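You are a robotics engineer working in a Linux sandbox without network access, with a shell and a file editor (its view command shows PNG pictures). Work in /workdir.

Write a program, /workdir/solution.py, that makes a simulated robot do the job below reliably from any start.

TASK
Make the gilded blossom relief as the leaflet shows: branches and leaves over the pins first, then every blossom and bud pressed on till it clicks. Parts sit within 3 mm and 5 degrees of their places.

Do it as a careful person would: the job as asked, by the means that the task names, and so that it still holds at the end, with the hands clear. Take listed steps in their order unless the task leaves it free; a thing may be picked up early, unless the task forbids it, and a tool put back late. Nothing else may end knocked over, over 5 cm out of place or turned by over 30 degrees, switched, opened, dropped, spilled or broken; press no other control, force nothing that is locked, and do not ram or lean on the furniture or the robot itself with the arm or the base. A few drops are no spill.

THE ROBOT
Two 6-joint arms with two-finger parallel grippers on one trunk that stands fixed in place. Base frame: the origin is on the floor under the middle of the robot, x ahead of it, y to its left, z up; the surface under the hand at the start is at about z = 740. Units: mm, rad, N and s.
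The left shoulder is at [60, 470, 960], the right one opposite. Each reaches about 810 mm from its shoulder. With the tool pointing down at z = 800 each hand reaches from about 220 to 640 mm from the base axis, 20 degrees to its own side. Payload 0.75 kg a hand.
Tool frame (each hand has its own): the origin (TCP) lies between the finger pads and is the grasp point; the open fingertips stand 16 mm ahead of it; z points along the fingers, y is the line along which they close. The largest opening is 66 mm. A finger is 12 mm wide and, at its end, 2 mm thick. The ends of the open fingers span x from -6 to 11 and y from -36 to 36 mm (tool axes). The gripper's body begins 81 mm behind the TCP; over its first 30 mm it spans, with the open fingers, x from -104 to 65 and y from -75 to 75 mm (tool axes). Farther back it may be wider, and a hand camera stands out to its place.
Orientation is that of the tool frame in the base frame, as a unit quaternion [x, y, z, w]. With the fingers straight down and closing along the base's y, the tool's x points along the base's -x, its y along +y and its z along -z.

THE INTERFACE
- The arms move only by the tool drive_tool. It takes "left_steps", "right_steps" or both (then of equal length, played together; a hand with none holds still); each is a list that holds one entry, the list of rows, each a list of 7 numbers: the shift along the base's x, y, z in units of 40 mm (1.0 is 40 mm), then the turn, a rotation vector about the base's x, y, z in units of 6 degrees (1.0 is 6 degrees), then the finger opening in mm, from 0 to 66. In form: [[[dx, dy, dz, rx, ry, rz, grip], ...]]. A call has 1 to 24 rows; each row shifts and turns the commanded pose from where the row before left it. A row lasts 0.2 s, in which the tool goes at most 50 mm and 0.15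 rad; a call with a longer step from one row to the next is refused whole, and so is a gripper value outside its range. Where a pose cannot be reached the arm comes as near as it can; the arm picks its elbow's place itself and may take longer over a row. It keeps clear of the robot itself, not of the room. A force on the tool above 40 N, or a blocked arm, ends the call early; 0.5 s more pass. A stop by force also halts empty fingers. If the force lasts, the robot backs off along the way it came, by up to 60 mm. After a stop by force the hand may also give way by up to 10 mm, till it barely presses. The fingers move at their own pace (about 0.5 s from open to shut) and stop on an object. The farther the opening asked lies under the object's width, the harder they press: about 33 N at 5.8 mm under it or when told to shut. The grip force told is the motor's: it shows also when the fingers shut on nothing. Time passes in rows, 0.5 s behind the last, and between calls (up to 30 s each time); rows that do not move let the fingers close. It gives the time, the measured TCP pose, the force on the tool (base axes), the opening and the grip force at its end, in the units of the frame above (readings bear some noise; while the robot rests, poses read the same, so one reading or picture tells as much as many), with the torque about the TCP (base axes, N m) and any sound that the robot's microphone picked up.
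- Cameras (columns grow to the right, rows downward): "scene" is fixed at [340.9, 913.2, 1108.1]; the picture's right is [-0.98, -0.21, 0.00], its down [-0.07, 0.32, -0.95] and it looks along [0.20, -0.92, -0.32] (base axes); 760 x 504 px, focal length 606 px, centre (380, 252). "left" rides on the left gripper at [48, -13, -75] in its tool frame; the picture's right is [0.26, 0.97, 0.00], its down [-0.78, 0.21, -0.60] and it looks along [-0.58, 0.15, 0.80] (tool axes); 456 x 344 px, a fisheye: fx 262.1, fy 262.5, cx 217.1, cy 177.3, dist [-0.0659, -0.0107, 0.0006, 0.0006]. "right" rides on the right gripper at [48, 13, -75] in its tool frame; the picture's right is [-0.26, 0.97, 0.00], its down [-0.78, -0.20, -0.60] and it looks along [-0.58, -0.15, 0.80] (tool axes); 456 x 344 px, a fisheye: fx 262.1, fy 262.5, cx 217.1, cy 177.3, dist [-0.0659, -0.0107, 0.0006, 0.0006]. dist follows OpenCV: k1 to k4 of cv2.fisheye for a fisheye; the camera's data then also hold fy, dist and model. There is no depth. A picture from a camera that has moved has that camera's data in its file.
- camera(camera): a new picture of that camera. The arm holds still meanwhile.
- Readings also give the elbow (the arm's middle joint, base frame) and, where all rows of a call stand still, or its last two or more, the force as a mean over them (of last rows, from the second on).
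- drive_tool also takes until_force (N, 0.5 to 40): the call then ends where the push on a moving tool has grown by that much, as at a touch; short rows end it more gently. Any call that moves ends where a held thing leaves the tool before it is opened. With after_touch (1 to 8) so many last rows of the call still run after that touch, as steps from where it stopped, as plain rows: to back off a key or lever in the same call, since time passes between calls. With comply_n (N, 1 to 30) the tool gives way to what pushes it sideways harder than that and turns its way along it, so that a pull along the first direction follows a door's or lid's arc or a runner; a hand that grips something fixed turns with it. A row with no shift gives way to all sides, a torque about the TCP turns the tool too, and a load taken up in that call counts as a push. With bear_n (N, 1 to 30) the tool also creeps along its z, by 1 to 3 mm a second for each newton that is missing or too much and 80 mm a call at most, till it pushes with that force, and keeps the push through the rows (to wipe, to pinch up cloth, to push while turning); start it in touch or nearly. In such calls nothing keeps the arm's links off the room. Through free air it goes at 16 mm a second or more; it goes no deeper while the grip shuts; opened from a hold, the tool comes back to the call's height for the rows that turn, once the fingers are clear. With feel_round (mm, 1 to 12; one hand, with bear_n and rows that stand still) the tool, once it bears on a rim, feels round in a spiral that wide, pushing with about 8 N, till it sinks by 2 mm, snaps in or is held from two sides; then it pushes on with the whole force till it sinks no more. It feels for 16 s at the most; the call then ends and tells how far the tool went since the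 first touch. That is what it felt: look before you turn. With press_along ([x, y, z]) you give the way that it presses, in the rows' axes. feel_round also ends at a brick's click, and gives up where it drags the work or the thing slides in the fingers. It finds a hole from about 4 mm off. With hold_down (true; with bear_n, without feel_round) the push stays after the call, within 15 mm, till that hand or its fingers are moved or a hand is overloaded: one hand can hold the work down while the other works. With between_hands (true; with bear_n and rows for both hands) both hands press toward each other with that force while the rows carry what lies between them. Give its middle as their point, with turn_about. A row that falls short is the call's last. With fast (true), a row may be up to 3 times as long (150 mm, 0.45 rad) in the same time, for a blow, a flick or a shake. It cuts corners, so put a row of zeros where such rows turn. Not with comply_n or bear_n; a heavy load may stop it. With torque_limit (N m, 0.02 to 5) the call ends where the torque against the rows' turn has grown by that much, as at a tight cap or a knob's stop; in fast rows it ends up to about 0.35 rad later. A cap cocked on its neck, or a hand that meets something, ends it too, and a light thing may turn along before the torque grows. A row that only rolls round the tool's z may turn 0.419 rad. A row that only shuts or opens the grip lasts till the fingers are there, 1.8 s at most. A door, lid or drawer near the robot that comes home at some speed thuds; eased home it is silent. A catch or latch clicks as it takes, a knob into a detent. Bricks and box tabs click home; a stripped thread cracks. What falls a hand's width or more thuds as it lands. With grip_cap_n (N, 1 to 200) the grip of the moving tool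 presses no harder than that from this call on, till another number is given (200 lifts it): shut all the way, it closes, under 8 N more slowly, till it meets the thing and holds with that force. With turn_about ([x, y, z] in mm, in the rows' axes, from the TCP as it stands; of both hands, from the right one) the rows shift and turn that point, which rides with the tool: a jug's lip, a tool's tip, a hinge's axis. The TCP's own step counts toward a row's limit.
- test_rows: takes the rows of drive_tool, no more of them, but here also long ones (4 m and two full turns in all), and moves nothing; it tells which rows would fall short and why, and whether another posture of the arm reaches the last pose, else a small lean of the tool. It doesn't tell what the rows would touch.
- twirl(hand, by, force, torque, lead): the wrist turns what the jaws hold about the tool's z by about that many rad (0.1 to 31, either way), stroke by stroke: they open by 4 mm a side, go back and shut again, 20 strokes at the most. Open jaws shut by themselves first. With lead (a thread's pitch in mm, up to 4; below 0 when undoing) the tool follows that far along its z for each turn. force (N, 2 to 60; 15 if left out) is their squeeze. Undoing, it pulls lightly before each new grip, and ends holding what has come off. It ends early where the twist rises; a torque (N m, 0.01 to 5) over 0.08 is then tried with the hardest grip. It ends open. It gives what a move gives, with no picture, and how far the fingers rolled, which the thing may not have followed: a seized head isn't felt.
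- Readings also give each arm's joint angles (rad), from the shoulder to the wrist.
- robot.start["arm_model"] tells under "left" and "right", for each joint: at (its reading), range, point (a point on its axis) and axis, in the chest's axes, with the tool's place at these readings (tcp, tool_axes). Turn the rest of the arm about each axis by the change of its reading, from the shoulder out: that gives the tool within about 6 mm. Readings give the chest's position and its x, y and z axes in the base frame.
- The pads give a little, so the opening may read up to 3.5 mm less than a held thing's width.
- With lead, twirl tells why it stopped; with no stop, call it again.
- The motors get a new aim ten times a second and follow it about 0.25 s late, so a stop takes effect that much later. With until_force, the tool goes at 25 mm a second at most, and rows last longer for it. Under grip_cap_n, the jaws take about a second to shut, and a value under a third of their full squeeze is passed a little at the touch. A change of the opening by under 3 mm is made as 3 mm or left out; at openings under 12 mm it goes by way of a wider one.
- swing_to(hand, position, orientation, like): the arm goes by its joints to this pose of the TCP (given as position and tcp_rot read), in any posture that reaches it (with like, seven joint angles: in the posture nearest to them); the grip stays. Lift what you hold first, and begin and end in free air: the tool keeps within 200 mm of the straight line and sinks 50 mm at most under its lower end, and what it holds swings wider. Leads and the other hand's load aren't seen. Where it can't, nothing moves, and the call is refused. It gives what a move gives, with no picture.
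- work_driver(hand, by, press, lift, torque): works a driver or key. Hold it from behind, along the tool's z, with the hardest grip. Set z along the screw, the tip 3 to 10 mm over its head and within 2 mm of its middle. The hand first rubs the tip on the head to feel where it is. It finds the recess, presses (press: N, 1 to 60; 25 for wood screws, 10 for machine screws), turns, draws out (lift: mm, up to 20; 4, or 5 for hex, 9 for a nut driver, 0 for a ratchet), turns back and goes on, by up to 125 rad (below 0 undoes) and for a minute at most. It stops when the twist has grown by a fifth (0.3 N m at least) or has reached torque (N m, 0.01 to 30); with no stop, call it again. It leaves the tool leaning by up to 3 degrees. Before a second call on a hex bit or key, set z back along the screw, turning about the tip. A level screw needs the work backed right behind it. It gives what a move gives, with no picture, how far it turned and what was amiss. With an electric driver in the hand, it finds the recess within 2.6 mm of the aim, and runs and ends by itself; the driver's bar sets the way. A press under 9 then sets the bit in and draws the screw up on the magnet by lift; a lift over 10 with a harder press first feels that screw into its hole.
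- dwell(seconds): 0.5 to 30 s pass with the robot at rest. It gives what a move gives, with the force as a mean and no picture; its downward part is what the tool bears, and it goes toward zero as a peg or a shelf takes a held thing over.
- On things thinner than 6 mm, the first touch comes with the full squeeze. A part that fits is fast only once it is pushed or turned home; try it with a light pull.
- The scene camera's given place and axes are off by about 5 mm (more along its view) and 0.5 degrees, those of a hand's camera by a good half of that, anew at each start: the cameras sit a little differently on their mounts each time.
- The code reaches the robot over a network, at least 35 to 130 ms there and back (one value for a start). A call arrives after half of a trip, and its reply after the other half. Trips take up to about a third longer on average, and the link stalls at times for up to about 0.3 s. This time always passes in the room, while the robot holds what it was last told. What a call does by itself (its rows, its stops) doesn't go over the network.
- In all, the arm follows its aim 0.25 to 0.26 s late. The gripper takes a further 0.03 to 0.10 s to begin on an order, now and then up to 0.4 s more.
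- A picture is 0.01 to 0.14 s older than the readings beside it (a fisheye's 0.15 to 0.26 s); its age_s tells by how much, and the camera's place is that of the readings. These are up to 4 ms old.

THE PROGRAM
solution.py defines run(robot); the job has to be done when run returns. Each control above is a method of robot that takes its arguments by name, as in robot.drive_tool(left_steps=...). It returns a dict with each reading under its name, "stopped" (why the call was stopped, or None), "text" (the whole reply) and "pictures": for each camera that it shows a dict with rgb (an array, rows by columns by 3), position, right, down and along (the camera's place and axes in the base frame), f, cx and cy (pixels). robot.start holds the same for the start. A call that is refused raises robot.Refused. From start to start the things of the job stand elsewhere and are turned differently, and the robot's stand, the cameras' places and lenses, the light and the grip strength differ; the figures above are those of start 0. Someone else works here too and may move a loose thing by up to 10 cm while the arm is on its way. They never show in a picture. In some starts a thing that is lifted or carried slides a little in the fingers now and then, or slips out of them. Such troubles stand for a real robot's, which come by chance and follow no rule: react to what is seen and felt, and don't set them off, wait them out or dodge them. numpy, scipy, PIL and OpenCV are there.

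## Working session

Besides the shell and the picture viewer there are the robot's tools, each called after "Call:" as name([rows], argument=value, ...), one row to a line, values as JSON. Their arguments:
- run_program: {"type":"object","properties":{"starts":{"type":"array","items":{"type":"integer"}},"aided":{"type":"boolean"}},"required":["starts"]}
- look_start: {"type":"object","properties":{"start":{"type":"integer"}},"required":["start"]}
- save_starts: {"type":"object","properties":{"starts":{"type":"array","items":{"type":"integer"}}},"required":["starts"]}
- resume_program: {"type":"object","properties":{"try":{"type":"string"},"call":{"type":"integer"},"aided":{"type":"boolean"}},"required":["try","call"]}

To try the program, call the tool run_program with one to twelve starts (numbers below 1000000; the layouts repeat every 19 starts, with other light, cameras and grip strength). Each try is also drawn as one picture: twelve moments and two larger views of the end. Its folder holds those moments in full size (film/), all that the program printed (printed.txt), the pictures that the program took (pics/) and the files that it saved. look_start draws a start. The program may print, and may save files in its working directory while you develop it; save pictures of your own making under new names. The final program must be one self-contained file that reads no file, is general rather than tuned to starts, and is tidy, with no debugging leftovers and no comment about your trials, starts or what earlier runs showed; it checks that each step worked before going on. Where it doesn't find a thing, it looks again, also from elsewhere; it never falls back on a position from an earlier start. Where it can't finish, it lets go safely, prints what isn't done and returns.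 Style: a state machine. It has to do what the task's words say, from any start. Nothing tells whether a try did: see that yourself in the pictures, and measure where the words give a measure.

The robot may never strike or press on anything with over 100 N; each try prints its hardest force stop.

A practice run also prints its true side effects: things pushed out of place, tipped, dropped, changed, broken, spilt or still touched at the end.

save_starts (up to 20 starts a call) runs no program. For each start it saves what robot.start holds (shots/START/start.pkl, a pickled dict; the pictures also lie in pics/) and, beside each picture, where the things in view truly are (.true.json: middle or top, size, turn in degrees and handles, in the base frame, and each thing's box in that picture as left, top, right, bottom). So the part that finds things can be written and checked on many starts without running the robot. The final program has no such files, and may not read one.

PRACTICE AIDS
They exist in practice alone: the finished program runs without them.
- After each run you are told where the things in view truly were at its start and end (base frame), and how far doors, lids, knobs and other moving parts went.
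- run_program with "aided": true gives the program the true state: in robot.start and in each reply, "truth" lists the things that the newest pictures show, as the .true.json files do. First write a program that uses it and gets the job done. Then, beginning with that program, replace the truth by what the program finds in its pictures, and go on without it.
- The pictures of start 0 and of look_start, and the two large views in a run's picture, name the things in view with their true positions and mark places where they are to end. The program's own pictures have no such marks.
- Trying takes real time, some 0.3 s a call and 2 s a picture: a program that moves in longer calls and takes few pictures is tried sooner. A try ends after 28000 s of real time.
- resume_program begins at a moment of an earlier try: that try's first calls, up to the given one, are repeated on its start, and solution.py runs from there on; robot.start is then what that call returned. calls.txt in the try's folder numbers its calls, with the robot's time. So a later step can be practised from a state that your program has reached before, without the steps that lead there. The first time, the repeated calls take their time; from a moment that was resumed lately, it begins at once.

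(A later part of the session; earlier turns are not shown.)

```bash
cd /workdir/dev; sed -n 1,300p src/g_job.py
```

```text
# ---------------------------------------------------------------- the job

WORK_POSE = 360, -32, -np.pi / 2
CLEAR = 68.
MOST_SETBACKS = 12
ROSETTE_FLATS = 33.3
SWEEPS = [(-.8, 0), (-1.8, 0), (-1.2, .9), (-1.2, -.9), (-2.6, 0)]
STEPS = [BRANCHES, [LEAF], [WHITE, PINK, BUD]]
FIRST_VIEWS = [(370, 300), (560, 300), (480, 480), (340, 110)]
MORE_VIEWS = [(660, 200), (640, 420), (330, 480), (480, 200), (600, 40), (260, 250), (450, 600), (440, 370)]


class Dropped(Exception):
    """The part has left the fingers."""


class Job:
    """A state machine: each method from `calibrate` on is a state and returns the next one."""

    def __init__(self, robot):
        self.arms = [Arm(robot, side) for side in ('left', 'right')]
        self.scene = Scene(self.arms)
        self.planner = Planner(self.scene, self.arms)
        self.arm = self.errand = self.stroke = self.home = self.lost = self.trouble = None
        self.hold = None
        self.panel = None   # the panel's pose as the working hand saw it last
        self.seat = None    # the held part's goal in the panel's axes
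        self.step, self.setbacks, self.misses = 0, 0, 0

    def run(self):
        state = self.calibrate
        while state:
            try:
                state = state()
            except Dropped:
                state = self.recover

    # -------- moving and looking

    def use(self, arm):
        for other in self.arms:
            if other is not arm:
                self.park(other)
        self.arm = arm

    def park(self, arm):
        if not arm.parked:
            self.arm, point = arm, (300, 560 * arm.sign, 960)
            self.travel(frame(pointing(arm.bearing(point), 0), point))
            arm.parked = True

    def check_hold(self):
        if self.hold and self.arm.opening < 3:
            raise Dropped

    def extremes(self):
        """The points of the hand and of what it holds that may come lowest, in the tool's axes."""
        held = [] if self.hold is None else [apply(self.hold.pose, self.hold.kind.skin)]
        return np.vstack([TIP, HAND_BODY] + held)

    def rise(self, height):
        """Goes straight up till the hand and what it holds are that high over the table."""
        tool = self.arm.tool()
        missing = self.scene.table + height - apply(tool, self.extremes())[:, 2].min()
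        if missing > 5:
            self.arm.move([shift(0, 0, missing) @ tool])
            self.check_hold()

    def travel(self, goal):
        self.rise(CLEAR)
        self.arm.move(self.arm.route(goal, self.extremes()))
        self.check_hold()

    def settle(self, goal, tolerance, point=TIP, askew=.03):
        """Brings a point of the tool onto its goal, in free air; tells whether it came near."""
        for _ in range(4):
            miss, turn = self.arm.miss(goal, point), norm(logm(goal[:3, :3].T @ self.arm.tool()[:3, :3]))
            if norm(miss) > 12 or turn > askew:
                self.arm.move([goal], 12)
            elif norm(miss * (1, 1, .5)) > tolerance:
                self.arm.nudge(miss, point)
            self.check_hold()
            if self.arm.halted:
                return False
        return norm(self.arm.miss(goal, point)) < tolerance + 3

    def look(self):
        return self.scene.view(self.arm, self.arm.photograph())

    def look_at(self, target, distance, swing=0., roll=0., least_tilt=0.):
        """Looks with the tool pointing at a target, leaning no more than the reach needs."""
        arm, target = self.arm, np.array([*target[:2], self.scene.table + 10])
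        for tilt in np.arange(least_tilt, .9, .03):
            turn = pointing(arm.bearing(target) + swing, tilt) @ rz(roll)
            tool = frame(turn, target - distance * turn[:, 2])
            if arm.stretch(tool) < REACH - 10:
                break
        if self.hold is None:
            arm.grip = OPEN
        self.travel(tool)
        return self.look()

    def nearer_arm(self, point):
        return min(self.arms, key=lambda arm: norm((point[:2] - arm.shoulder[:2])) - 80 * (arm is self.arm))

    def find_panel(self, view=None):
        """Finds the panel in a view, or else from higher up and from other sides."""
        targets = [self.scene.panel[:2, 3]] * 2 + [(450, 0), (560, 0), (380, 120), (380, -120)]
        for number, target in enumerate([None] * (view is not None) + targets):
            if target is not None:
                view = self.look_at(target, 260, roll=.5 * (number % 3 - 1))
            if self.scene.find_panel(view, self.in_hand()):
                self.panel = view.panel
                return target is None
        self.trouble = 'the panel is not to be found'
        return False

    def in_hand(self):
        return [] if self.hold is None else [(self.errand.kind.solids, self.arm.fingers @ self.hold.pose)]

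    def missing(self):
        """The kinds of which fewer parts are known than there are open places."""
        return [kind for kind in KINDS if sum(part.kind.upright is kind for part in self.scene.parts)
                < sum(place.kind is kind and place.filled is None for place in self.scene.places)]

    def survey(self, target, distance, roll=0.):
        view = self.look_at(target, distance, roll=roll)
        self.scene.find_panel(view, anywhere=False)
        return view

    def look_round(self, target, distance, tilt):
        """Views of a point from two sides, taken as they are asked for."""
        arm, *tools = self.planner.viewpoints(target, distance, tilt, self.arm, self.setbacks)
        for tool in tools:
            self.use(arm)
            arm.grip = OPEN
            self.travel(tool)
            view = self.look()
            self.scene.find_panel(view, anywhere=False)
            yield view

    def follow_up(self, view, kind, target):
        """Goes near to what looks most like a kind in a view, any way up; tells whether that is one."""
        tried, (distance, half) = [], (200, 40) if kind in BRANCHES else (175, 25)
        for match in self.scene.find_fallen([view], kind, target, 200):
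            point = apply(match.pose, [0, 0, kind.level])
            if match.score > .4 and len(tried) < 2 and all(norm(point - other) > 25 for other in tried):
                tried.append(point)
                for best in self.scene.find_fallen(list(self.look_round(point, distance, .35)), kind, point, half)[:1]:
                    if best.score > .62:
                        self.scene.add_fallen(kind, best.pose)
                        return True
        return False

    def setback(self, state):
        self.setbacks += 1
        return state

    def lose(self, kind, pose):
        self.lost = kind.upright, pose[:2, 3]
        return self.setback(self.hunt)

    def grip_flats(self, tool):
        """A rosette gripped over its corners twists in the fingers, so the hand turns till it closes on two flats."""
        arm, part, grip = self.arm, self.errand.part, self.errand.grip
        columns = self.planner.columns(part)
        ways = [[part.pose @ frame(rz(turn * sense)) @ inv(part.pose) @ tool for turn in (15 * DEG, 30 * DEG)]
                for sense in (1, -1)]
        for turned in min(ways, key=lambda way: self.planner.cost(arm, way[-1], grip, columns)):
            if arm.opening < ROSETTE_FLATS + .8 or self.planner.cost(arm, turned, grip, columns) > TIGHT:
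                break
            arm.set_grip(grip.opening)
            self.settle(shift(0, 0, 7) @ turned, 2)
            self.settle(turned, 1)
            arm.set_grip(0)

    # -------- getting the part onto its pins

    def outward(self):
        """Level axes at the hand: away from the shoulder, and across."""
        return rz(self.arm.bearing(self.arm.tool()[:3, 3]))

    def held_at(self, height, out=0., across=0.):
        """The tool's pose with the part's underside over its seat, that high over the table."""
        return shift(self.outward() @ [out, across, height - self.seat[2, 3]]) @ self.panel @ self.seat @ inv(self.hold.pose)

    def held_now(self):
        """The held part's pose in the panel's axes."""
        return inv(self.panel) @ self.arm.tool() @ self.hold.pose

    def height(self):
        return self.held_now()[2, 3]

    def off_seat(self):
        """How far the held part is from over its seat: outward and across."""
        return (self.outward().T @ self.panel[:3, :3] @ (self.held_now() - self.seat)[:3, 3])[:2]

    def step_to(self, *where):
        point = self.hold.pose[:3, 3]
        self.arm.nudge(self.arm.miss(self.held_at(*where), point), point, free=False)
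        self.check_hold()

    def descend(self, height, out=0., across=0.):
        """Lets the part down in short steps till it is at the height or rests on something; tells which."""
        forces = []
        while self.height() > height + .7 and len(forces) < 9:
            before = self.height()
            self.step_to(max(before - 2.5, height - .5), out, across)
            forces.append(self.arm.force[2])
            if before - self.height() < 1.3 and forces[-1] > min(*forces, 3) + 2.5:
                break
        return self.height() < height + 1

    def pass_ledge(self, ledge, out, across):
        """Lets the part down inward of its seat; if it comes to rest on the ledge, sweeps it outward till it drops."""
        for _ in range(7 * (not self.descend(ledge - 3.7, out, across))):
            out = max(self.off_seat()[0] + 1, out + .4)
            self.step_to(self.height() - (.6 if self.arm.force[2] > 7 else 1.5), out, across)
            if self.height() < ledge - 2.7 or self.off_seat()[0] > 2.3:
                break
        return self.height() < ledge - 2.7

    def press_till_click(self, forces, point):
        """Presses harder and harder, unless the hand slides off."""
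        start = apply(self.arm.tool(), point)
        for force in forces:
            if self.arm.clicked or norm((apply(self.arm.tool(), point) - start) * (1, 1, .4)) > 3.5:
                break
            self.arm.press(force, point)
        self.arm.press(0)

    def lift_off(self):
        self.arm.press(0)
        self.rise(PIN_TOP + 12)

    def let_go(self, back_off=0):
        self.arm.press(0)
        self.hold = None
        self.arm.set_grip(self.errand.grip.width + 12)
        if back_off:
            self.arm.move([self.arm.tool() @ shift(0, 0, -back_off)], 12)
        self.rise(CLEAR)

    # -------- the states

    def calibrate(self):
        for arm in self.arms:
            self.use(arm)
            self.find_panel()
            if self.trouble:
                return self.finish
            for distance, swing, roll, tilt in ((140, -.4, 0, .2), (130, .5, -.3, 0), (130, 0, .6, .5)):
                self.find_panel(self.look_at(self.scene.panel[:2, 3], distance, swing * arm.sign, roll * arm.sign, tilt))
        self.scene.settle_waists()
        for arm, (x, y) in product(self.arms[::-1], FIRST_VIEWS):
            self.use(arm)
            self.scene.find_parts(self.survey((x, y * arm.sign), 200), (x, y * arm.sign))
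        return self.search if self.missing() else self.plan_pull

    def search(self):
        """Looks for missing parts all over the table; after setbacks also for such as have tumbled."""
        roll = .6 * ((self.setbacks + 1) % 3 - 1)
        sides = self.arms[::-1] if self.missing()[0] in CLICKING else self.arms
        for arm, (x, y) in product(sides, MORE_VIEWS + FIRST_VIEWS):
            if not self.missing():
                break
            self.use(arm)
            target = x, y * arm.sign
            view = self.survey(target, 170, roll)
            self.scene.find_parts(view, target, self.missing())
            for kind in self.missing() * (self.setbacks > 1):
                self.follow_up(view, kind, target)
        self.setbacks += 2 * bool(self.missing())
        return self.plan_pull

    def hunt(self):
        """Looks for a part that fell or was moved, round about where it was last."""
        kind, last = self.lost
        for off in (0, 0), *CIRCLE[4::8] * 160:
            target = np.r_[np.clip(last + off, (250, -600), (700, 600)), self.scene.table + 10]
            if any(self.follow_up(view, kind, target) for view in self.look_round(target, 290, .1)):
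                return self.plan_pull
        return self.search if self.missing() else self.plan_pull

    def plan_pull(self):
        """The far pins are out of reach, so the panel is drawn nearer, once nothing lies in its way."""
        if self.trouble or self.setbacks > MOST_SETBACKS:
            return self.choose
        self.errand = self.planner.righting(self.setbacks)
        if self.errand:
            return self.pick
        goal, begun = flat(*WORK_POSE[:2], self.scene.table, WORK_POSE[2]), self.seat is not None
        if distance_left(self.scene.panel, goal) < (40 if begun and self.setbacks < 3 else 20):
            return self.choose
        self.stroke = self.planner.pull(goal)
        if self.stroke is None:
            return self.choose
        way = self.stroke.poses + way_between(self.stroke.poses[-1], goal)
```

```bash
cd /workdir/dev; sed -n 301,600p src/g_job.py
```

```text
        in_the_way, self.errand = self.planner.clearing(way, self.setbacks)
        if self.errand:
            return self.pick
        return self.setback(self.choose) if in_the_way else self.slide

    def slide(self):
        stroke, scene = self.stroke, self.scene
        arm, before = stroke.arm, stroke.poses[0]
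        after = self.plan_pull if stroke.pinched else self.plan_push
        self.use(arm)
        arm.grip = OPEN
        view = None if stroke.pinched else self.look_at(before[:2, 3], 160)
        self.travel(shift(0, 0, CLEAR) @ before @ stroke.tool)
        if not self.find_panel(view or self.look()) or distance_left(self.panel, before) > 12:
            return self.setback(after)
        if self.home is None:
            self.home = scene.panel
        tool, arm.grip = self.panel @ stroke.tool, PIN_OPENING * stroke.pinched
        if not (self.settle(shift(0, 0, 22) @ tool, 2) and self.settle(tool, 1.5)):
            return self.setback(after)
        arm.set_grip(0)
        move = stroke.move * (1 + (not stroke.pinched) * PUSH_GAP / norm(stroke.move))
        for share in [*np.linspace(0, 1, int(norm(move) / 15) + 2)[1:], 1]:
            miss = arm.miss(shift(move * share) @ tool)
            if arm.halted or norm(miss) > 50 or (stroke.pinched and not 3 < arm.opening < 10):
                break
            arm.nudge(miss * min(1, 25 / norm(miss)), free=False)
        arm.press(0)
        gone = -arm.miss(tool) - (move - stroke.move)
        if stroke.pinched:
            arm.set_grip(PIN_OPENING)
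        else:
            arm.nudge(-4 * move / norm(move))
        scene.loosen_panel(8, .08, slid(before, stroke.handle, gone)[-1])
        self.rise(CLEAR + 20)
        self.find_panel(self.look_at(scene.panel[:2, 3], 160))
        scene.carry_along(before)
        return after if distance_left(scene.panel, stroke.poses[-1]) < norm(move) / 2 else self.setback(after)

    def choose(self):
        """Picks the next errand of the leaflet's current step."""
        if self.setbacks > MOST_SETBACKS:
            self.trouble = self.trouble or 'too many tries in a row went wrong'
        if self.trouble:
            return self.put_back
        waiting = [[place for place in self.scene.places if place.kind is kind and place.filled is None]
                   for kind in STEPS[self.step]]
        if not any(waiting):
            return self.inspect
        for places in filter(None, waiting):
            self.errand = self.planner.fitting(places, self.setbacks)
            if self.errand:
                return self.pick
        self.use(self.nearer_arm(self.scene.panel[:3, 3]))
        self.find_panel()
        stuck = [part for part in self.scene.parts if part.kind.upright in STEPS[self.step]]
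        if self.missing() or not stuck:
            return self.setback(self.search)
        part = stuck[self.setbacks % len(stuck)]
        self.scene.parts.remove(part)
        return self.lose(part.kind, part.pose)

    def pick(self):
        errand, scene = self.errand, self.scene
        arm, part, grip = errand.arm, errand.part, errand.grip
        self.use(arm)
        for height, opening in ((CLEAR, OPEN), (27, grip.opening + 2), (0, grip.opening)):
            tool = self.planner.best_turn(arm, part.kind, grip.tool, grip, part.pose, self.planner.columns(part))[1]
            if tool is None:
                return self.setback(self.plan_pull)
            arm.grip, above = opening, stand_off(tool, height) if height else shift(0, 0, 9) @ tool
            if height == CLEAR:
                self.travel(above)
            elif not (self.settle(above, 2.5) and (height or self.settle(tool, 1))):
                return self.setback(self.plan_pull)
            if height and not scene.refit(self.look(), part, .55 if part.known else .75):
                scene.parts.remove(part)
                return self.lose(part.kind, part.pose)
        arm.set_grip(0)
        scene.parts.remove(part)
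        if part.kind is LEAF:
            self.grip_flats(tool)
        if not -7 < arm.opening - grip.width < 5 or arm.opening < 3:
            arm.set_grip(grip.opening)
            return self.lose(part.kind, part.pose)
        self.hold, self.misses = errand.take(), 0
        return self.carry if errand.place else self.set_down

    def carry(self):
        """Brings the part over its place, turned so that the hand has most room."""
        arm, place = self.arm, self.errand.place
        self.panel = self.scene.panel
        tool = self.planner.best_turn(arm, place.kind, inv(self.hold.pose), self.errand.grip, self.panel @ place.pose,
                                      self.planner.columns(place))[1]
        if tool is None or self.trouble or self.setbacks > MOST_SETBACKS:
            return self.setback(self.set_down)
        self.seat = inv(self.panel) @ tool @ self.hold.pose
        self.travel(self.held_at(CLEAR))
        return self.align

    def align(self):
        """Sees the part and the panel in one picture, and comes down to just over the pins."""
        while True:
            planned, view = self.held_at(CLEAR), self.look()
            if not self.scene.fit_held(view, self.hold):
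                return self.setback(self.set_down)
            if not self.find_panel(view):
                return self.setback(self.carry)
            change = untwist(inv(planned) @ self.held_at(CLEAR))
            if norm(change[:3]) > .12 or norm(change[3:]) > 10:
                return self.setback(self.carry)
            if self.height() < PIN_TOP + 14 and norm(change[:3]) < .04:
                unsure = self.hold.kind is BUD or (self.hold.kind in CLICKING and self.misses)
                return self.gauge if unsure and not self.hold.gauged else self.insert
            if not self.settle(self.held_at(PIN_TOP + 9), 1.5, self.hold.pose[:3, 3], .012):
                return self.setback(self.carry)

    def gauge(self):
        """Rests the socket's rim on the pin, which tells how deep the part really sits in the fingers."""
        self.settle(self.held_at(PIN_TOP + 4, 0, 4.7), 1, self.hold.pose[:3, 3])
        if not self.descend(PIN_TOP - 5, 0, 4.7):
            self.hold.gauge(inv(self.arm.fingers)[:3, 3], np.clip(self.height() - PIN_TOP, -4, 4))
        self.lift_off()
        return self.insert

    def insert(self):
        """Threads the part onto its pins."""
        kind, point = self.hold.kind, self.hold.pose[:3, 3]
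        out, across = np.subtract(SWEEPS[self.misses % len(SWEEPS)], (.6 * (kind in CLICKING), 0))
        self.arm.clicked = False
        self.settle(self.held_at(PIN_TOP + 6, out, across), 1.5, point, .012)
        self.settle(self.held_at(PIN_TOP + 3, out, across), .6, point)
        self.scene.loosen_panel(1, .005)
        if not self.pass_ledge(PIN_TOP, out, across):
            return self.withdraw
        if kind in CLICKING:
            self.descend(SHOULDER + 2.5)
        elif self.pass_ledge(SHOULDER, out - .3, across):
            self.descend(FACE)
        else:
            return self.withdraw
        return self.fasten

    def fasten(self):
        """Sees that the part sits square on its pins, presses it on if it clicks, and lets go."""
        arm, kind, place = self.arm, self.hold.kind, self.errand.place
        if not arm.clicked:
            view = self.look()
            if not (self.scene.fit_held(view, self.hold) and self.find_panel(view)):
                return self.withdraw
            error = inv(self.seat) @ self.held_now()
            if (norm(error[:2, 3]) > 3 or error[2, 3] > (5 if kind in CLICKING else 3) or lean_of(error) > 6 * DEG
                    or (abs(yaw_of(error)) > 3 * DEG and kind is not BUD)):
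                return self.withdraw
        if kind in CLICKING:
            self.press_till_click((7, 12, 17, 22, 27), self.hold.pose[:3, 3])
            if not arm.clicked and norm(self.off_seat()) > 3:
                return self.withdraw
        place.filled, place.clicked = self.seat, arm.clicked
        self.let_go()
        return self.check

    def withdraw(self):
        self.lift_off()
        self.misses += 1
        return self.setback(self.align if self.misses < 6 else self.set_down)

    def check(self):
        """Sees whether the part that was let go sits in its place."""
        place = self.errand.place
        self.arm.set_grip(OPEN)
        view = self.look()
        self.find_panel(view)
        if not self.scene.check_place(view, place):
            view = self.look_at(apply(self.scene.panel, place.pose[:3, 3]), 110, roll=.4)
            self.find_panel(view)
            if not (self.scene.check_place(view, place) or place.clicked):
                return self.reopen
        if place.kind in CLICKING and not place.clicked:
            return self.press_home
        self.setbacks = 0
        return self.choose

    def press_home(self):
        """Presses a blossom that hasn't clicked in the fingers with the shut fingertips."""
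        arm, place = self.arm, self.errand.place
        top = apply(self.panel @ place.filled, [0, 0, place.kind.discs[0, 3]])
        tools = [Grip(top, arm.bearing(top), tilt, top[2] - 5 * np.sin(tilt), 0).tool for tilt in TILTS[:4]]
        tool = next((tool for tool in tools if arm.reaches(tool)), tools[-1])
        arm.grip, arm.clicked = 0, False
        self.travel(shift(0, 0, 30) @ tool)
        self.find_panel(self.look())
        tool = shift(apply(self.panel @ place.filled, [0, 0, place.kind.discs[0, 3]]) - top) @ tool
        if self.settle(shift(0, 0, 8) @ tool, 1.5) and self.settle(shift(0, 0, 2.5) @ tool, .7):
            arm.nudge(arm.miss(shift(0, 0, -1) @ tool), free=False)
            self.press_till_click((8, 16, 22, 28, 33, 37), TIP)
        place.clicked = arm.clicked
        self.rise(CLEAR + 10)
        self.setbacks += not place.clicked
        return self.check if self.setbacks <= MOST_SETBACKS else self.choose

    def reopen(self):
        """A part that doesn't sit right counts as loose again."""
        place = self.errand.place
        place.filled, place.clicked = None, False
        self.step = min(self.step, next(n for n, kinds in enumerate(STEPS) if place.kind in kinds))
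        return self.lose(place.kind, self.scene.panel @ place.pose)

    def set_down(self):
        """Puts the held part on the table and sees how it lies."""
        errand, arm, scene = self.errand, self.arm, self.scene
        self.travel(shift(0, 0, CLEAR) @ self.planner.landing(errand, self.hold)[0])
        scene.fit_held(self.look(), self.hold)
        tool, *swivel = self.planner.landing(errand, self.hold)
        self.travel(shift(0, 0, CLEAR) @ tool)
        self.settle(shift(0, 0, 8) @ tool, 2.5)
        for height in (3, -1.5):
            arm.nudge(arm.miss(shift(0, 0, height) @ tool), free=False)
        if swivel:
            arm.move(swivel, 8, free=False)
        self.check_hold()
        self.let_go(back_off=25)
        part, arm.grip = Part(errand.kind, errand.spot, True), OPEN
        if errand.part.kind in KINDS:
            self.travel(stand_off(tool, CLEAR))
            if scene.refit(self.look(), part, .7):
                scene.parts.append(part)
                return self.plan_pull
        return self.lose(part.kind, part.pose)

    def recover(self):
        self.hold = None
        self.scene.loosen_panel(1, .005)
        return self.lose(self.errand.kind, self.arm.tool())

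    def inspect(self):
        """Before the next step, sees that all that has been fitted still sits right."""
        scene = self.scene
        unseen = [place for place in scene.places if place.filled is not None and not scene.fast(place)]
        for u in (-70, 70):
            view = self.look_at(apply(scene.panel, [u, 0, 0]), 150)
            if self.find_panel(view):
                unseen = [place for place in unseen if not scene.check_place(view, place)]
        for place in unseen:
            view = self.look_at(apply(scene.panel, place.pose[:3, 3]), 110, roll=-.4)
            if not (self.find_panel(view) and scene.check_place(view, place)):
                self.errand = Errand(self.arm, Part(place.kind, scene.panel @ place.filled), grips_for(place.kind)[0], place)
                return self.check
        self.step += 1
        return self.choose if self.step < len(STEPS) else self.put_back

    def put_back(self):
        self.setbacks = 0
        return self.plan_push

    def plan_push(self):
        """Pushes the panel back to where it lay."""
        if self.home is None or self.setbacks > 3 or distance_left(self.scene.panel, self.home) < 20:
            return self.finish
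        self.stroke = self.planner.push(self.home)
        if self.stroke is None or self.planner.clearing(self.stroke.poses, 0)[0]:
            return self.finish
        return self.slide

    def finish(self):
        for arm in self.arms:
            self.park(arm)
        undone = [str(place) for place in self.scene.places
                  if place.filled is None or (place.kind in CLICKING and not place.clicked)]
        print('Not done, as %s: %s.' % (self.trouble, ', '.join(undone)) if undone else 'The relief is made.')


def run(robot):
    Job(robot).run()
```

```bash
cd /workdir/dev; cat tracer.py; cat drops.py; cat build.py; cat ev; cat sm.py; cat ed.py; cat sol_trace.py; cat ../solution.py; ls; ls ..
```

```text
"""dev only: logs what the job does"""
import pickle,time,copy,sys,os
from dbg import *
import relief as R
from rec import Rec,folder
STATES='calibrate search hunt twist plan_pull slide choose pick carry align gauge insert fasten withdraw check press_home reopen set_down recover inspect put_back plan_push finish'.split()
f2=lambda v,n=1:'['+' '.join('%.*f'%(n,x) for x in np.ravel(v))+']'
six=lambda P:f2(untwist(P)*[57.3,57.3,57.3,1,1,1])
class T: job=None; rec=None; k=0; fits=[]; nudges=[]; ms=[]; out=None
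def log(*a): print(*a,file=T.out,flush=True)
def wrapm(cls,name,after=None,before=None):
    f=getattr(cls,name)
    def g(s,*a,**k):
        b=before(s,*a,**k) if before else None
        r=f(s,*a,**k)
        if after: after(s,r,b,*a,**k)
        return r
    g.__name__=name; setattr(cls,name,g)
def mark(view,body,shaded=False): view.marks=getattr(view,'marks',[])+[(body,shaded)]
def flush():
    v=getattr(T,'view',None)
    if v is not None:
        m=getattr(v,'marks',[]); cv2.imwrite('v%03d.jpg'%v.k,draw(v.picture,[b for b,_ in m],text='%d %s'%(v.k,v.state),shaded=any(s for _,s in m)),[1,88]); T.view=None
def install():
    def st(name):
        def b(j): T.state=name; name in('choose','plan_pull','plan_push','recover','hunt','align','press_home','check') and not os.path.exists('ck/%d.pkl'%T.rec.n) and checkpoint(j,name); e=j.errand; log('%s #%d t%.0f sb%d'%(name.upper(),T.rec.n,T.rec.last['clock'],j.setbacks),*([e.arm.side,e.kind.name,f2(e.part.pose[:3,3],0),'tilt %.0f'%(e.grip.tilt/DEG),'->',e.place or ('upright' if e.spot is None else f2(e.spot[:2,3],0)),*(['lean %.0f w %.0f cost %.1f'%(lean_of(e.part.kind.attitude)/DEG,e.grip.width,e.grip.cost)] if e.part.kind is not e.part.kind.upright else [])] if name=='pick' else [j.stroke.arm.side,j.stroke.handle,f2(j.stroke.move,0),'from',f2(j.scene.state[24:]*[1,1,1,57.3]),'expect',f2(j.stroke.poses[-1][:2,3]),round(yaw_of(j.stroke.poses[-1])/DEG),'tilt %.0f'%(180-lean_of(j.stroke.tool)/DEG)] if name=='slide' else []))
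        wrapm(R.Job,name,before=b)
    for n in STATES+getattr(T,'more',[]):
        if hasattr(R.Job,n): st(n)
    def a(s,v,b,*x): flush(); T.k+=1; v.k=T.k; v.state=T.state; v.call=T.rec.n; T.view=v
    wrapm(R.Scene,'view',a)
    def a(s,r,b,view,others=(),anywhere=True):
        if r: mark(view,(s.relief(),inv(view.camera)@view.panel))
        if not r or b is None or apart(b,view.panel)>2 or T.state in('calibrate','slide') or T.last.score<.75: log('  v%d panel'%view.k,r,'%.2f %d'%(T.last.score,T.last.agreeing),f2(s.state[24:]*[1,1,1,57.3]),six(inv(b)@view.panel) if r else '',f2(view.arm.errors[:6]/DEG) if T.state=='calibrate' else '')
    wrapm(R.Scene,'find_panel',a,lambda s,*x,**k:setattr(T,'last',Match(None,None)) or s.panel)
    def a(s,r,b,*x,**k): T.last=max(T.last,r,key=lambda m:m.merit)
    wrapm(R.Scene,'fit_panel',a)
    def a(s,r,b,*x,**k): T.m=r; T.ms.append(r)
    wrapm(R.Picture,'match',a)
    def a(s,r,b,view,*x,**k):
        for p in r: mark(view,(p.kind.solids,inv(view.camera)@p.pose))
        log('  v%d parts'%view.k,' '.join(p.kind.name[:2] for p in r),'missing',[k.name[:2] for k in T.job.missing()],len(s.parts))
    wrapm(R.Scene,'find_parts',a)
    def a(s,r,b,view,part,least): mark(view,(part.kind.solids,T.m.pose)); log('  v%d refit'%view.k,r,'%.2f %d'%(T.m.score,T.m.agreeing),six(inv(b)@part.pose))
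    wrapm(R.Scene,'refit',a,lambda s,v,p,least:p.pose)
    def a(s,r,b,views,kind,middle,half):
        if r: mark(views[-1],(kind.bared,inv(views[-1].camera)@r[0].pose))
        ms=[]
        for m in r:
            if all(norm(m.pose[:3,2]-o.pose[:3,2])>.35 or apart(m.pose,o.pose)>10 for o in ms): ms.append(m)
        log('  v%d fallen%d %s:'%(views[-1].k,len(views),kind.name),' | '.join('%.2f %d %s lean %.0f'%(m.score,m.agreeing,f2(m.pose[:3,3]-[0,0,s.table],0),lean_of(m.pose)/DEG) for m in ms[:2]))
    wrapm(R.Scene,'find_fallen',a)
    def a(s,r,b,kind,P):
        p=s.parts[-1]; mid=apply(P,[0,0,kind.level])
        near=sorted([t for t in T.rec.truth or [] if t['name']==kind.name],key=lambda t:norm(np.array(t['centre'])[:2]-mid[:2]))[:1]
        log('  ADDED',p.kind.name,f2(mid,0),'lean %.0f'%(lean_of(P)/DEG),'floor %.1f'%(p.pose[2,3]-s.table),'panel' if s.on_panel(mid) else '',*['TRUE %s tilt %s'%(f2(t['centre'],0),t.get('tilt')) for t in near])
    wrapm(R.Scene,'add_fallen',a)
    def a(s,r,b,errand,hold):
        if errand.part.kind is not errand.part.kind.upright or lean_of(r[0]@hold.pose)>.05: log('    landing',f2(errand.spot[:3,3],0),'n',len(r),'tilt %.0f'%(180-lean_of(r[0])/DEG),'lean %.0f'%(lean_of(r[0]@hold.pose)/DEG),f2(errand.arm.angles_for(r[0]),2))
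    wrapm(R.Planner,'landing',a)
    def a(s,r,b,view,hold):
        m=max(T.ms,key=lambda m:m.merit); P=view.arm.fingers@hold.pose; kind=hold.kind
        mark(view,(kind.solids,P),True); log('  v%d held %.2f %d w%.1f%s'%(view.k,m.score,m.agreeing,view.arm.opening,'*'*(len(T.ms)>1)),six(inv(b)@hold.pose))
        T.fits.append(dict(what='held',state=T.state,k=view.k,call=view.call,kind=kind.name,pose=P,before=view.arm.fingers@b,fingers=view.arm.fingers,opening=view.arm.opening,panel=inv(view.camera)@s.panel,filled=[p.filled for p in s.places],seat=T.job.seat))
    wrapm(R.Scene,'fit_held',a,lambda s,v,h:setattr(T,'ms',[]) or h.pose)
    wrapm(R.Hold,'gauge',lambda s,r,b,eye,by:log('    gauged %.1f'%by))
    def a(s,r,b,view,place):
        if view.panel is None: return
        P=inv(view.camera)@view.panel; e=inv(P@place.pose)@T.m.pose; e=frame(rz(-round(yaw_of(e)/place.kind.period)*place.kind.period))@e if 0 else e@frame(rz(-round(yaw_of(e)/place.kind.period)*place.kind.period))
        if T.state!='inspect': mark(view,(place.kind.solids,T.m.pose))
        if T.state!='inspect' or not r: log('  v%d check'%view.k,place,r,'%.2f %d'%(T.m.score,T.m.agreeing),six(e))
        T.fits.append(dict(what='check',k=view.k,call=view.call,kind=place.kind.name,place=s.places.index(place),good=r,pose=T.m.pose,error=e,score=T.m.score,fingers=view.arm.fingers,opening=view.arm.opening,panel=P,filled=[p.filled for p in s.places]))
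    wrapm(R.Scene,'check_place',a)
    def where(j):
        if j.hold is None or j.seat is None or T.state=='set_down': return ''
        e=inv(j.panel)@j.arm.tool()@j.hold.pose; d=j.panel[:3,:3]@(e[:3,3]-j.seat[:3,3]); d=rz(-j.arm.bearing(j.arm.tool()[:3,3]))@d
        return f2([d[0],d[1],e[2,3]])
    def a(s,r,b,step,point=TIP,free=True,**k):
        T.nudges.append(dict(side=s.side,state=T.state,free=free,step=step,went=apply(s.tool(),point)-b[0],angles=b[1],aim=b[2],angles1=s.angles,aim1=s.aim,point=point,force=s.force,call=T.rec.n))
        if T.state=='set_down' and not free: T.trail.append('F'+f2(s.force,0))
        if T.state in('insert','gauge'): T.trail.append(where(T.job)+('' if free else 'F%.0f'%s.force[2]))
        if T.state=='slide' and not free: T.trail.append(f2(s.force,0)+'w%.0f'%s.opening)
    wrapm(R.Arm,'nudge',a,lambda s,step,point=TIP,*x,**k:(apply(s.tool(),point),s.angles,s.aim))
    def a(s,r,b,force,point=TIP):
        if force: T.trail.append('P%d%s%s%s'%(force,where(T.job),f2(s.force,0),'!' if s.clicked else ''))
        elif T.trail: log('   ',*T.trail); T.trail=[]
    wrapm(R.Arm,'press',a)
    wrapm(R.Job,'let_go',before=lambda s,**k:s.errand.place and T.state=='fasten' and T.trail.append('end'+where(s)))
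    def a(s,r,b,goal,tol,point=TIP,*x,**k):
        if not r: log('    settle failed',f2(s.arm.miss(goal,point)),s.arm.halted,f2(s.arm.force))
    wrapm(R.Job,'settle',a)
    def a(s,r,b,w):
        if w==0: log('    shut',s.opening)
    wrapm(R.Arm,'set_grip',a)
    T.trail=[]; T.state='start'
class Pk(pickle.Pickler):
    def persistent_id(s,o):
        if type(o) is R.Kind: return ('k',o.name)
        if isinstance(o,Rec): return ('r',)
class Un(pickle.Unpickler):
    def persistent_load(s,i): return T.rec if i[0]=='r' else {k.name:k for k in R.KINDS+[R.PANEL]}[i[1]]
def checkpoint(j,name):
    os.makedirs('ck',exist_ok=True); Pk(open('ck/%d.pkl'%T.rec.n,'wb')).dump((j,name,T.k))
def restore(run,call):
    import glob
    j,name,T.k=Un(open(folder(run)+'/ck/%d.pkl'%call,'rb')).load(); T.rec.n=T.rec.first=call
    for a in j.arms: a.errors=j.scene.state[j.scene.share[a]]
    new=R.Job.__new__(R.Job); return j,name
def go(j,state):
    first=j.calibrate; j.calibrate=lambda:(delattr(j,'calibrate'),getattr(j,state))[1]; j.run()
def run(robot,setup=None,resume=None):
    T.out=open('trace.txt','w'); install(); T.rec=Rec(robot,log); t=time.time()
    if resume: T.job,name=restore(*resume); setup=setup or (lambda j:go(j,name))
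    else: T.job=R.Job(T.rec)
    try:
        (setup or R.Job.run)(T.job)
    finally:
        flush(); T.rec.save(); pickle.dump((T.fits,T.nudges),open('fits.pkl','wb')); print('calls',T.rec.n,'views',T.k,'clock',T.rec.last['clock'],'cpu %.0f'%time.process_time(),'wall %.0f'%(time.time()-t))
"""dev only: full runs in which the fingers are opened on purpose now and then"""
import tracer
from tracer import *
def inject(chance=.35,most=7,steep=100,panel_share=.4,kinds=None):
    rng=np.random.default_rng(int(abs(T.rec.start['left_position'][0]*977+T.rec.start['right_position'][1]*131)))
    carry=R.Job.carry; count=[0]; last=[None]
    def dropping(j):
        e=j.errand
        if count[0]>=most or rng.random()>chance or j.setbacks or (kinds and e.kind not in kinds): return carry(j)
        arm=j.arm; over=rng.random()<panel_share
        for _ in range(300):
            p=apply(j.scene.panel,[rng.uniform(-130,130),rng.uniform(-90,90),0]) if over else np.array([rng.uniform(300,520),arm.sign*rng.uniform(150,380),j.scene.table])
            tool=frame(rz(rng.uniform(-np.pi,np.pi))@ry(np.pi-rng.choice([-1,1])*rng.uniform(0,steep)*DEG)@rz(rng.uniform(-.6,.6)),p)
            tool=shift(0,0,j.scene.table+68-apply(tool,j.extremes())[:,2].min())@tool
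            if j.planner.strain(arm,tool)<6 and gap_to_stand(apply(tool,OPEN_HAND))>30: break
        else: return carry(j)
        count[0]+=1; j.travel(tool); log('INJECT',e.kind.name,f2(tool[:3,3],0),'lean %.0f'%(lean_of(tool@j.hold.pose)/DEG),'panel' if over else 'table')
        arm.set_grip(OPEN); arm.move([arm.tool()@shift(0,0,-30)]); raise R.Dropped
    dropping.__name__='carry'; R.Job.carry=dropping
def run(robot,**k):
    tracer.run(robot,lambda j:(inject(**k),j.run()))
import glob,sys
s=''.join(open(f).read() for f in sorted(glob.glob('/workdir/dev/src/*.py')))
open('/workdir/dev/relief.py','w').write(s)
if len(sys.argv)>1: open('/workdir/solution.py','w').write(s)
#!/bin/bash
# events round drops
grep -E "INJECT|fallen2|ADDED|^PICK.*(lean|upright)|refit False|settle failed|^(SEARCH|REOPEN|PRESS_HOME|WITHDRAW|TWIST)|#.*(drive_tool).*(reach|force|left the)" /workdir/runs/$1/trace.txt | sed -E 's/ \| .*//; s/\[0.0 0.0 0.0 0.0 0.0 0.0\]//; s/( rosette| blossom| branch|tumbled )//g; s/floor //; s/ \[[-0-9. ]*\]$//; s/ t[0-9]+ / /' | awk '/fallen2/{l=$1" "$4;next} /ADDED/{print l,$0; l=""; next} {if(l)print l" (rejected)"; l=""; print}' | cut -c1-${2:-130}
import sys,glob,re,collections
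for d in sorted(glob.glob('/workdir/runs/%s*'%sys.argv[1]),key=lambda d:(d[:18],int(d.split('start')[1]))):
    L=open(d+'/trace.txt').read().split('\n'); c=collections.Counter(); kind=None; ev=[]
    for l in L:
        w=l.split(' ')
        if l[:1].isupper():
            c[w[0]]+=1
            if w[0]=='PICK': kind=w[5][:2]
            if w[0] not in 'CALIBRATE PLAN_PULL CHOOSE PICK CARRY ALIGN INSERT FASTEN CHECK GAUGE SLIDE INSPECT PUT_BACK PLAN_PUSH FINISH SET_DOWN'.split(): ev.append('%s:%s%s'%(w[0][:4].lower(),kind,w[1] if w[0]!='WITHDRAW' else ''))
        if 'refit False' in l: ev.append('refit-'+kind)
        if 'settle failed' in l: ev.append('settle')
        if 'held' in l and '*' in l: c['slid']+=1
        if ' check ' in l and 'False' in l: c['badcheck']+=1
    out=[]
    for e in ev:
        if out and out[-1][0]==e: out[-1][1]+=1
        else: out.append([e,1])
    print(d.split('/')[-1],'picks',c['PICK'],'down',c['SET_DOWN'],'slides',c['SLIDE'],'slid',c['slid'],'badcheck',c['badcheck'],' '.join(e+('*%d'%n if n>1 else '') for e,n in out)[:600])
def path(f): return '/workdir/dev/src/'+f+('' if f.endswith('.py') else '.py')
def sub(f,a,b):
    f=path(f); s=open(f).read(); assert s.count(a)==1,(f,a,s.count(a)); open(f,'w').write(s.replace(a,b))
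def between(f,a,b,new):
    """replace from marker a up to (not including) marker b"""
    f=path(f); s=open(f).read(); assert s.count(a)==1,(f,a,s.count(a)); i=s.index(a); j=s.index(b,i+1) if b else len(s); open(f,'w').write(s[:i]+new+s[j:])
import sys; sys.path.insert(0,'/workdir/dev')
from tracer import run
import sys
sys.path.insert(0,'/workdir/dev')
import drops
def run(robot): drops.run(robot,chance=.4,most=8,steep=90)
__pycache__
a.png
b.png
ba.py
ba2.py
build.py
cases.py
cs.py
data0.pkl
data0.py
dbg.py
drops.py
e1.py
ed.py
ev
ex.py
ex2.py
fing.py
fing2.py
fit0.pkl
fit0.py
fit1.pkl
fit1.py
fit2.py
geo.py
good_022.py
id1.py
id2.py
kin0.py
leaf.py
leaf2.py
leaflet0.png
leaflet1.png
leaflet10.png
leaflet11.png
leaflet12.png
leaflet13.png
leaflet14.png
leaflet15.png
leaflet16.png
leaflet17.png
leaflet18.png
leaflet2.png
leaflet3.png
leaflet4.png
leaflet5.png
leaflet6.png
leaflet7.png
leaflet8.png
leaflet9.png
lint.py
m0.png
m1.png
m2.png
m3.png
m4.png
mont.py
off.py
ortho.py
p1.py
p2.py
p3.py
parts.py
parts2.py
plot.py
rec.py
ref.png
relief.py
replay.py
sm.py
sol_trace.py
src
src_023
src_025
src_mid
stiff.py
stiff2.py
t1.py
t2.py
t3.py
t4.py
t5.py
t6.py
t7.py
t8.py
t9.py
tr
tracer.py
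truth.py
u1.py
u2.py
u3.pkl
u3.py
u4.py
u5.pkl
u5.py
u6.py
u7.py
vis0.py
vis1.py
xlib.py
dev
pics
runs
shots
solution.py
start0
```

```bash
cd /workdir/dev; cat cs.py; cat rec.py | head -60; ./ev 026_start7 | tail -22; ls ../runs/026_start7/ck | sort -n | tail -12 | tr '\n' ' '
```

```text
"""loads the 025 cases"""
import glob,tracer
from tracer import *
def load(f):
    j,kind,last,wide,near,t=Un(open(f,'rb')).load()
    for a in j.arms: a.errors=j.scene.state[j.scene.share[a]]
    return j,kind,last,wide,near,t
def view(j,w):
    arm=[a for a in j.arms if a.side==w[0]][0]; arm.angles=w[1]; arm.opening=66
    v=j.scene.view(arm,Picture(w[2])); v.panel=w[3]; return v
FILES=sorted(glob.glob('/workdir/runs/025_*/cases/*.pkl'))
def name(f): return f.split('start')[1].split('/')[0]+'/'+f[-6:-4]
if __name__=='__main__':
    rows={}
    for f in FILES:
        j,kind,last,wide,near,t=load(f)
        if t is None: rows.setdefault(kind.name,[]).append(name(f)+':lost'); continue
        c=np.array(t['centre']); on=j.scene.on_panel(c+np.r_[j.true_off,0])
        rows.setdefault(kind.name,[]).append('%s:%s%d z%.0f d%.0f'%(name(f),'P' if on else 'T',t['tilt'],c[2]-740,norm(c[:2]-last[:2])))
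    for k,v in rows.items(): print(k,'|',', '.join(v))
    print(t)
"""dev only: wraps the robot, records everything"""
import pickle,time,glob,cv2,numpy as np
def folder(run):
    return '/workdir/runs/'+run if isinstance(run,str) else glob.glob('/workdir/runs/%03d_*'%run)[0]
class Lazy(dict):
    def __missing__(s,k):
        if k!='rgb': raise KeyError(k)
        return cv2.imread(s['file'])[...,::-1].copy()
def load(run):
    import os
    log=pickle.load(open(folder(run)+'/log.pkl','rb'))
    files=sorted(glob.glob(folder(run)+'/pics/*.png'),key=lambda f:int(os.path.basename(f).split('_')[0]))
    todo=[(r,cam) for name,k,r in log for cam,p in r.get('pictures',{}).items() if 'rgb' not in p]
    for (r,cam),f in zip(todo[::-1],files[::-1]):
        assert cam in f; r['pictures'][cam]=Lazy(r['pictures'][cam],file=f)
    return log
class Rec:
    def __init__(s,robot,say=print):
        s.say=say; s.first=0
        s.robot=robot; s.start=robot.start; s.Refused=robot.Refused; s.log=[('start',None,robot.start)]; s.last=robot.start; s.n=0; s.truth=robot.start.get('truth')
    def __getattr__(s,name):
        f=getattr(s.robot,name)
        def call(**k):
            r=f(**k); s.n+=1; s.truth=r.get('truth') or s.truth
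            s.log.append((name,k,dict(r,truth=r.get('truth') if name=='camera' else None,pictures={c:{a:b for a,b in p.items() if a!='rgb'} for c,p in r.get('pictures',{}).items()})))
            if 'clock' in r: s.last=r
            extra=[l for l in r['text'].split('\n') if not l.startswith(('stops so far','stopped in','clock','left_','right_','chest','left joints','right joints'))]
            if name!='camera' and (extra or r['stopped']): s.say('   #%d'%s.n,name,r['stopped'],extra)
            return r
        return call
    def save(s): pickle.dump([s.log[0]]*s.first+s.log,open('log.pkl','wb'))
v224 0.62 (rejected)
   #1265 drive_tool None ["left hand out of reach, approached as far as the arm can: row 15 (row 15: the arm would meet the robot'
v230 0.91   ADDED pink [232 120 742] lean 177 -1.9  TRUE [230 121 747] tilt 180
PICK #1280 sb8 left pink [232 120 738] tilt 38 -> upright lean 177 w 29 cost 4.9
v236 0.90   ADDED pink [423 241 751] lean 1 -0.6  TRUE [421 241 747] tilt 0
INJECT pink [354 -60 840] lean 45 panel
v247 0.89   ADDED pink [331 -89 772] lean 48 19.4 panel TRUE [327 -91 770] tilt 49
INJECT bud [435 -310 837] lean 45 table
v270 0.97   ADDED bud [429 -334 748] lean 81 -0.7 
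v280 0.88   ADDED pink [330 -89 772] lean 47 19.4 panel TRUE [326 -92 770] tilt 49
v284 0.84   ADDED pink [330 -89 773] lean 49 19.7 panel TRUE [326 -92 770] tilt 49
v288 0.96   ADDED bud [429 -334 748] lean 77 -1.3 
v292 0.97   ADDED bud [429 -334 748] lean 82 -0.7 
v296 0.94   ADDED pink [330 -90 773] lean 49 19.9 panel TRUE [326 -92 770] tilt 49
v300 0.92   ADDED pink [331 -89 773] lean 49 20.1 panel TRUE [326 -92 770] tilt 49
v304 0.96   ADDED bud [430 -334 748] lean 82 -0.6 
v308 0.97   ADDED bud [429 -334 748] lean 82 -0.8 
PICK #1677 sb8 right bud [429 -334 739] tilt 25 -> upright lean 82 w 16 cost 5.9
v313 0.96   ADDED bud [430 -334 748] lean 80 -1.6 
v317 0.80   ADDED pink [331 -89 773] lean 49 20.4 panel TRUE [326 -92 770] tilt 49
v321 0.86   ADDED pink [330 -89 773] lean 47 20.3 panel TRUE [326 -92 770] tilt 49
v325 0.96   ADDED bud [429 -334 749] lean 74 -0.8 
1680.pkl 1683.pkl 1693.pkl 1697.pkl 1709.pkl 1713.pkl 1722.pkl 1725.pkl 1736.pkl 1759.pkl 1779.pkl 1797.pkl 
```

```bash
cd /workdir/dev; for s in 1 3 4 6 9; do echo == $s; ./ev 026_start$s 110 | tail -7; done
```

```text
== 1
v133 0.92   ADDED leaf [768 197 743] lean 2 -0.3  TRUE [768 205 744] tilt 0
v137 0.92   ADDED leaf [768 198 743] lean 2 -0.5  TRUE [768 205 744] tilt 0
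v141 0.91   ADDED leaf [769 197 744] lean 2 0.1  TRUE [768 205 744] tilt 0
v145 0.91   ADDED leaf [769 198 744] lean 2 0.2  TRUE [768 205 744] tilt 0
v149 0.89   ADDED leaf [769 198 743] lean 2 -0.5  TRUE [768 205 744] tilt 0
v153 0.91   ADDED leaf [769 198 743] lean 2 -0.5  TRUE [768 205 744] tilt 0
v157 0.91   ADDED leaf [769 198 743] lean 3 -0.6  TRUE [768 205 744] tilt 0
== 3
v261 0.94   ADDED bud [459 -91 767] lean 84 20.2 panel
v265 0.95   ADDED bud [458 -92 766] lean 84 19.1 panel
v269 0.95   ADDED bud [458 -91 767] lean 85 19.7 panel
v273 0.94   ADDED bud [458 -91 767] lean 82 19.4 panel
v277 0.95   ADDED bud [458 -91 767] lean 84 19.5 panel
v281 0.94   ADDED bud [458 -92 767] lean 87 19.9 panel
v285 0.96   ADDED bud [459 -91 767] lean 85 19.7 panel
== 4
    settle failed [1.1 0.2 -3.8] True
PICK #1144 sb11 right white [248 -279 736] tilt 25 -> upright lean 179 w 35 cost 2.1
   #1155 drive_tool stopped in row 3 (right hand): the force on the tool passed its limit at 42 N (the reading
    settle failed [0.6 1.3 -3.3] True
PICK #1155 sb12 right white [250 -279 737] tilt 38 -> upright lean 179 w 35 cost 4.9
   #1168 drive_tool stopped in row 3 (right hand): the force on the tool passed its limit at 43 N (the reading
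    settle failed [1.8 0.7 -3.7] True
== 6
PICK #1512 sb10 right white [256 -158 758] tilt 38 -> upright lean 179 w 35 cost 12.9
  v274 refit False 0.21 25 
v277 0.90   ADDED white [256 -158 763] lean 180 19.2 panel TRUE [254 -158 767] tilt 180
PICK #1526 sb11 right white [256 -158 759] tilt 38 -> upright lean 180 w 35 cost 4.9
  v278 refit False 0.22 26 
v281 0.92   ADDED white [256 -158 762] lean 180 18.9 panel TRUE [254 -158 767] tilt 180
PICK #1540 sb12 right white [256 -158 758] tilt 25 -> upright lean 180 w 35 cost 2.1
== 9
SEARCH #1751 sb4
SEARCH #1828 sb7
SEARCH #1905 sb10
v389 0.66   ADDED bud [264 -2 772] lean 173 23.2 panel
PICK #1949 sb10 left bud [264 -2 763] tilt 38 -> upright lean 173 w 16 cost 12.9
  v390 refit False 0.43 29 
SEARCH #1987 sb11
```

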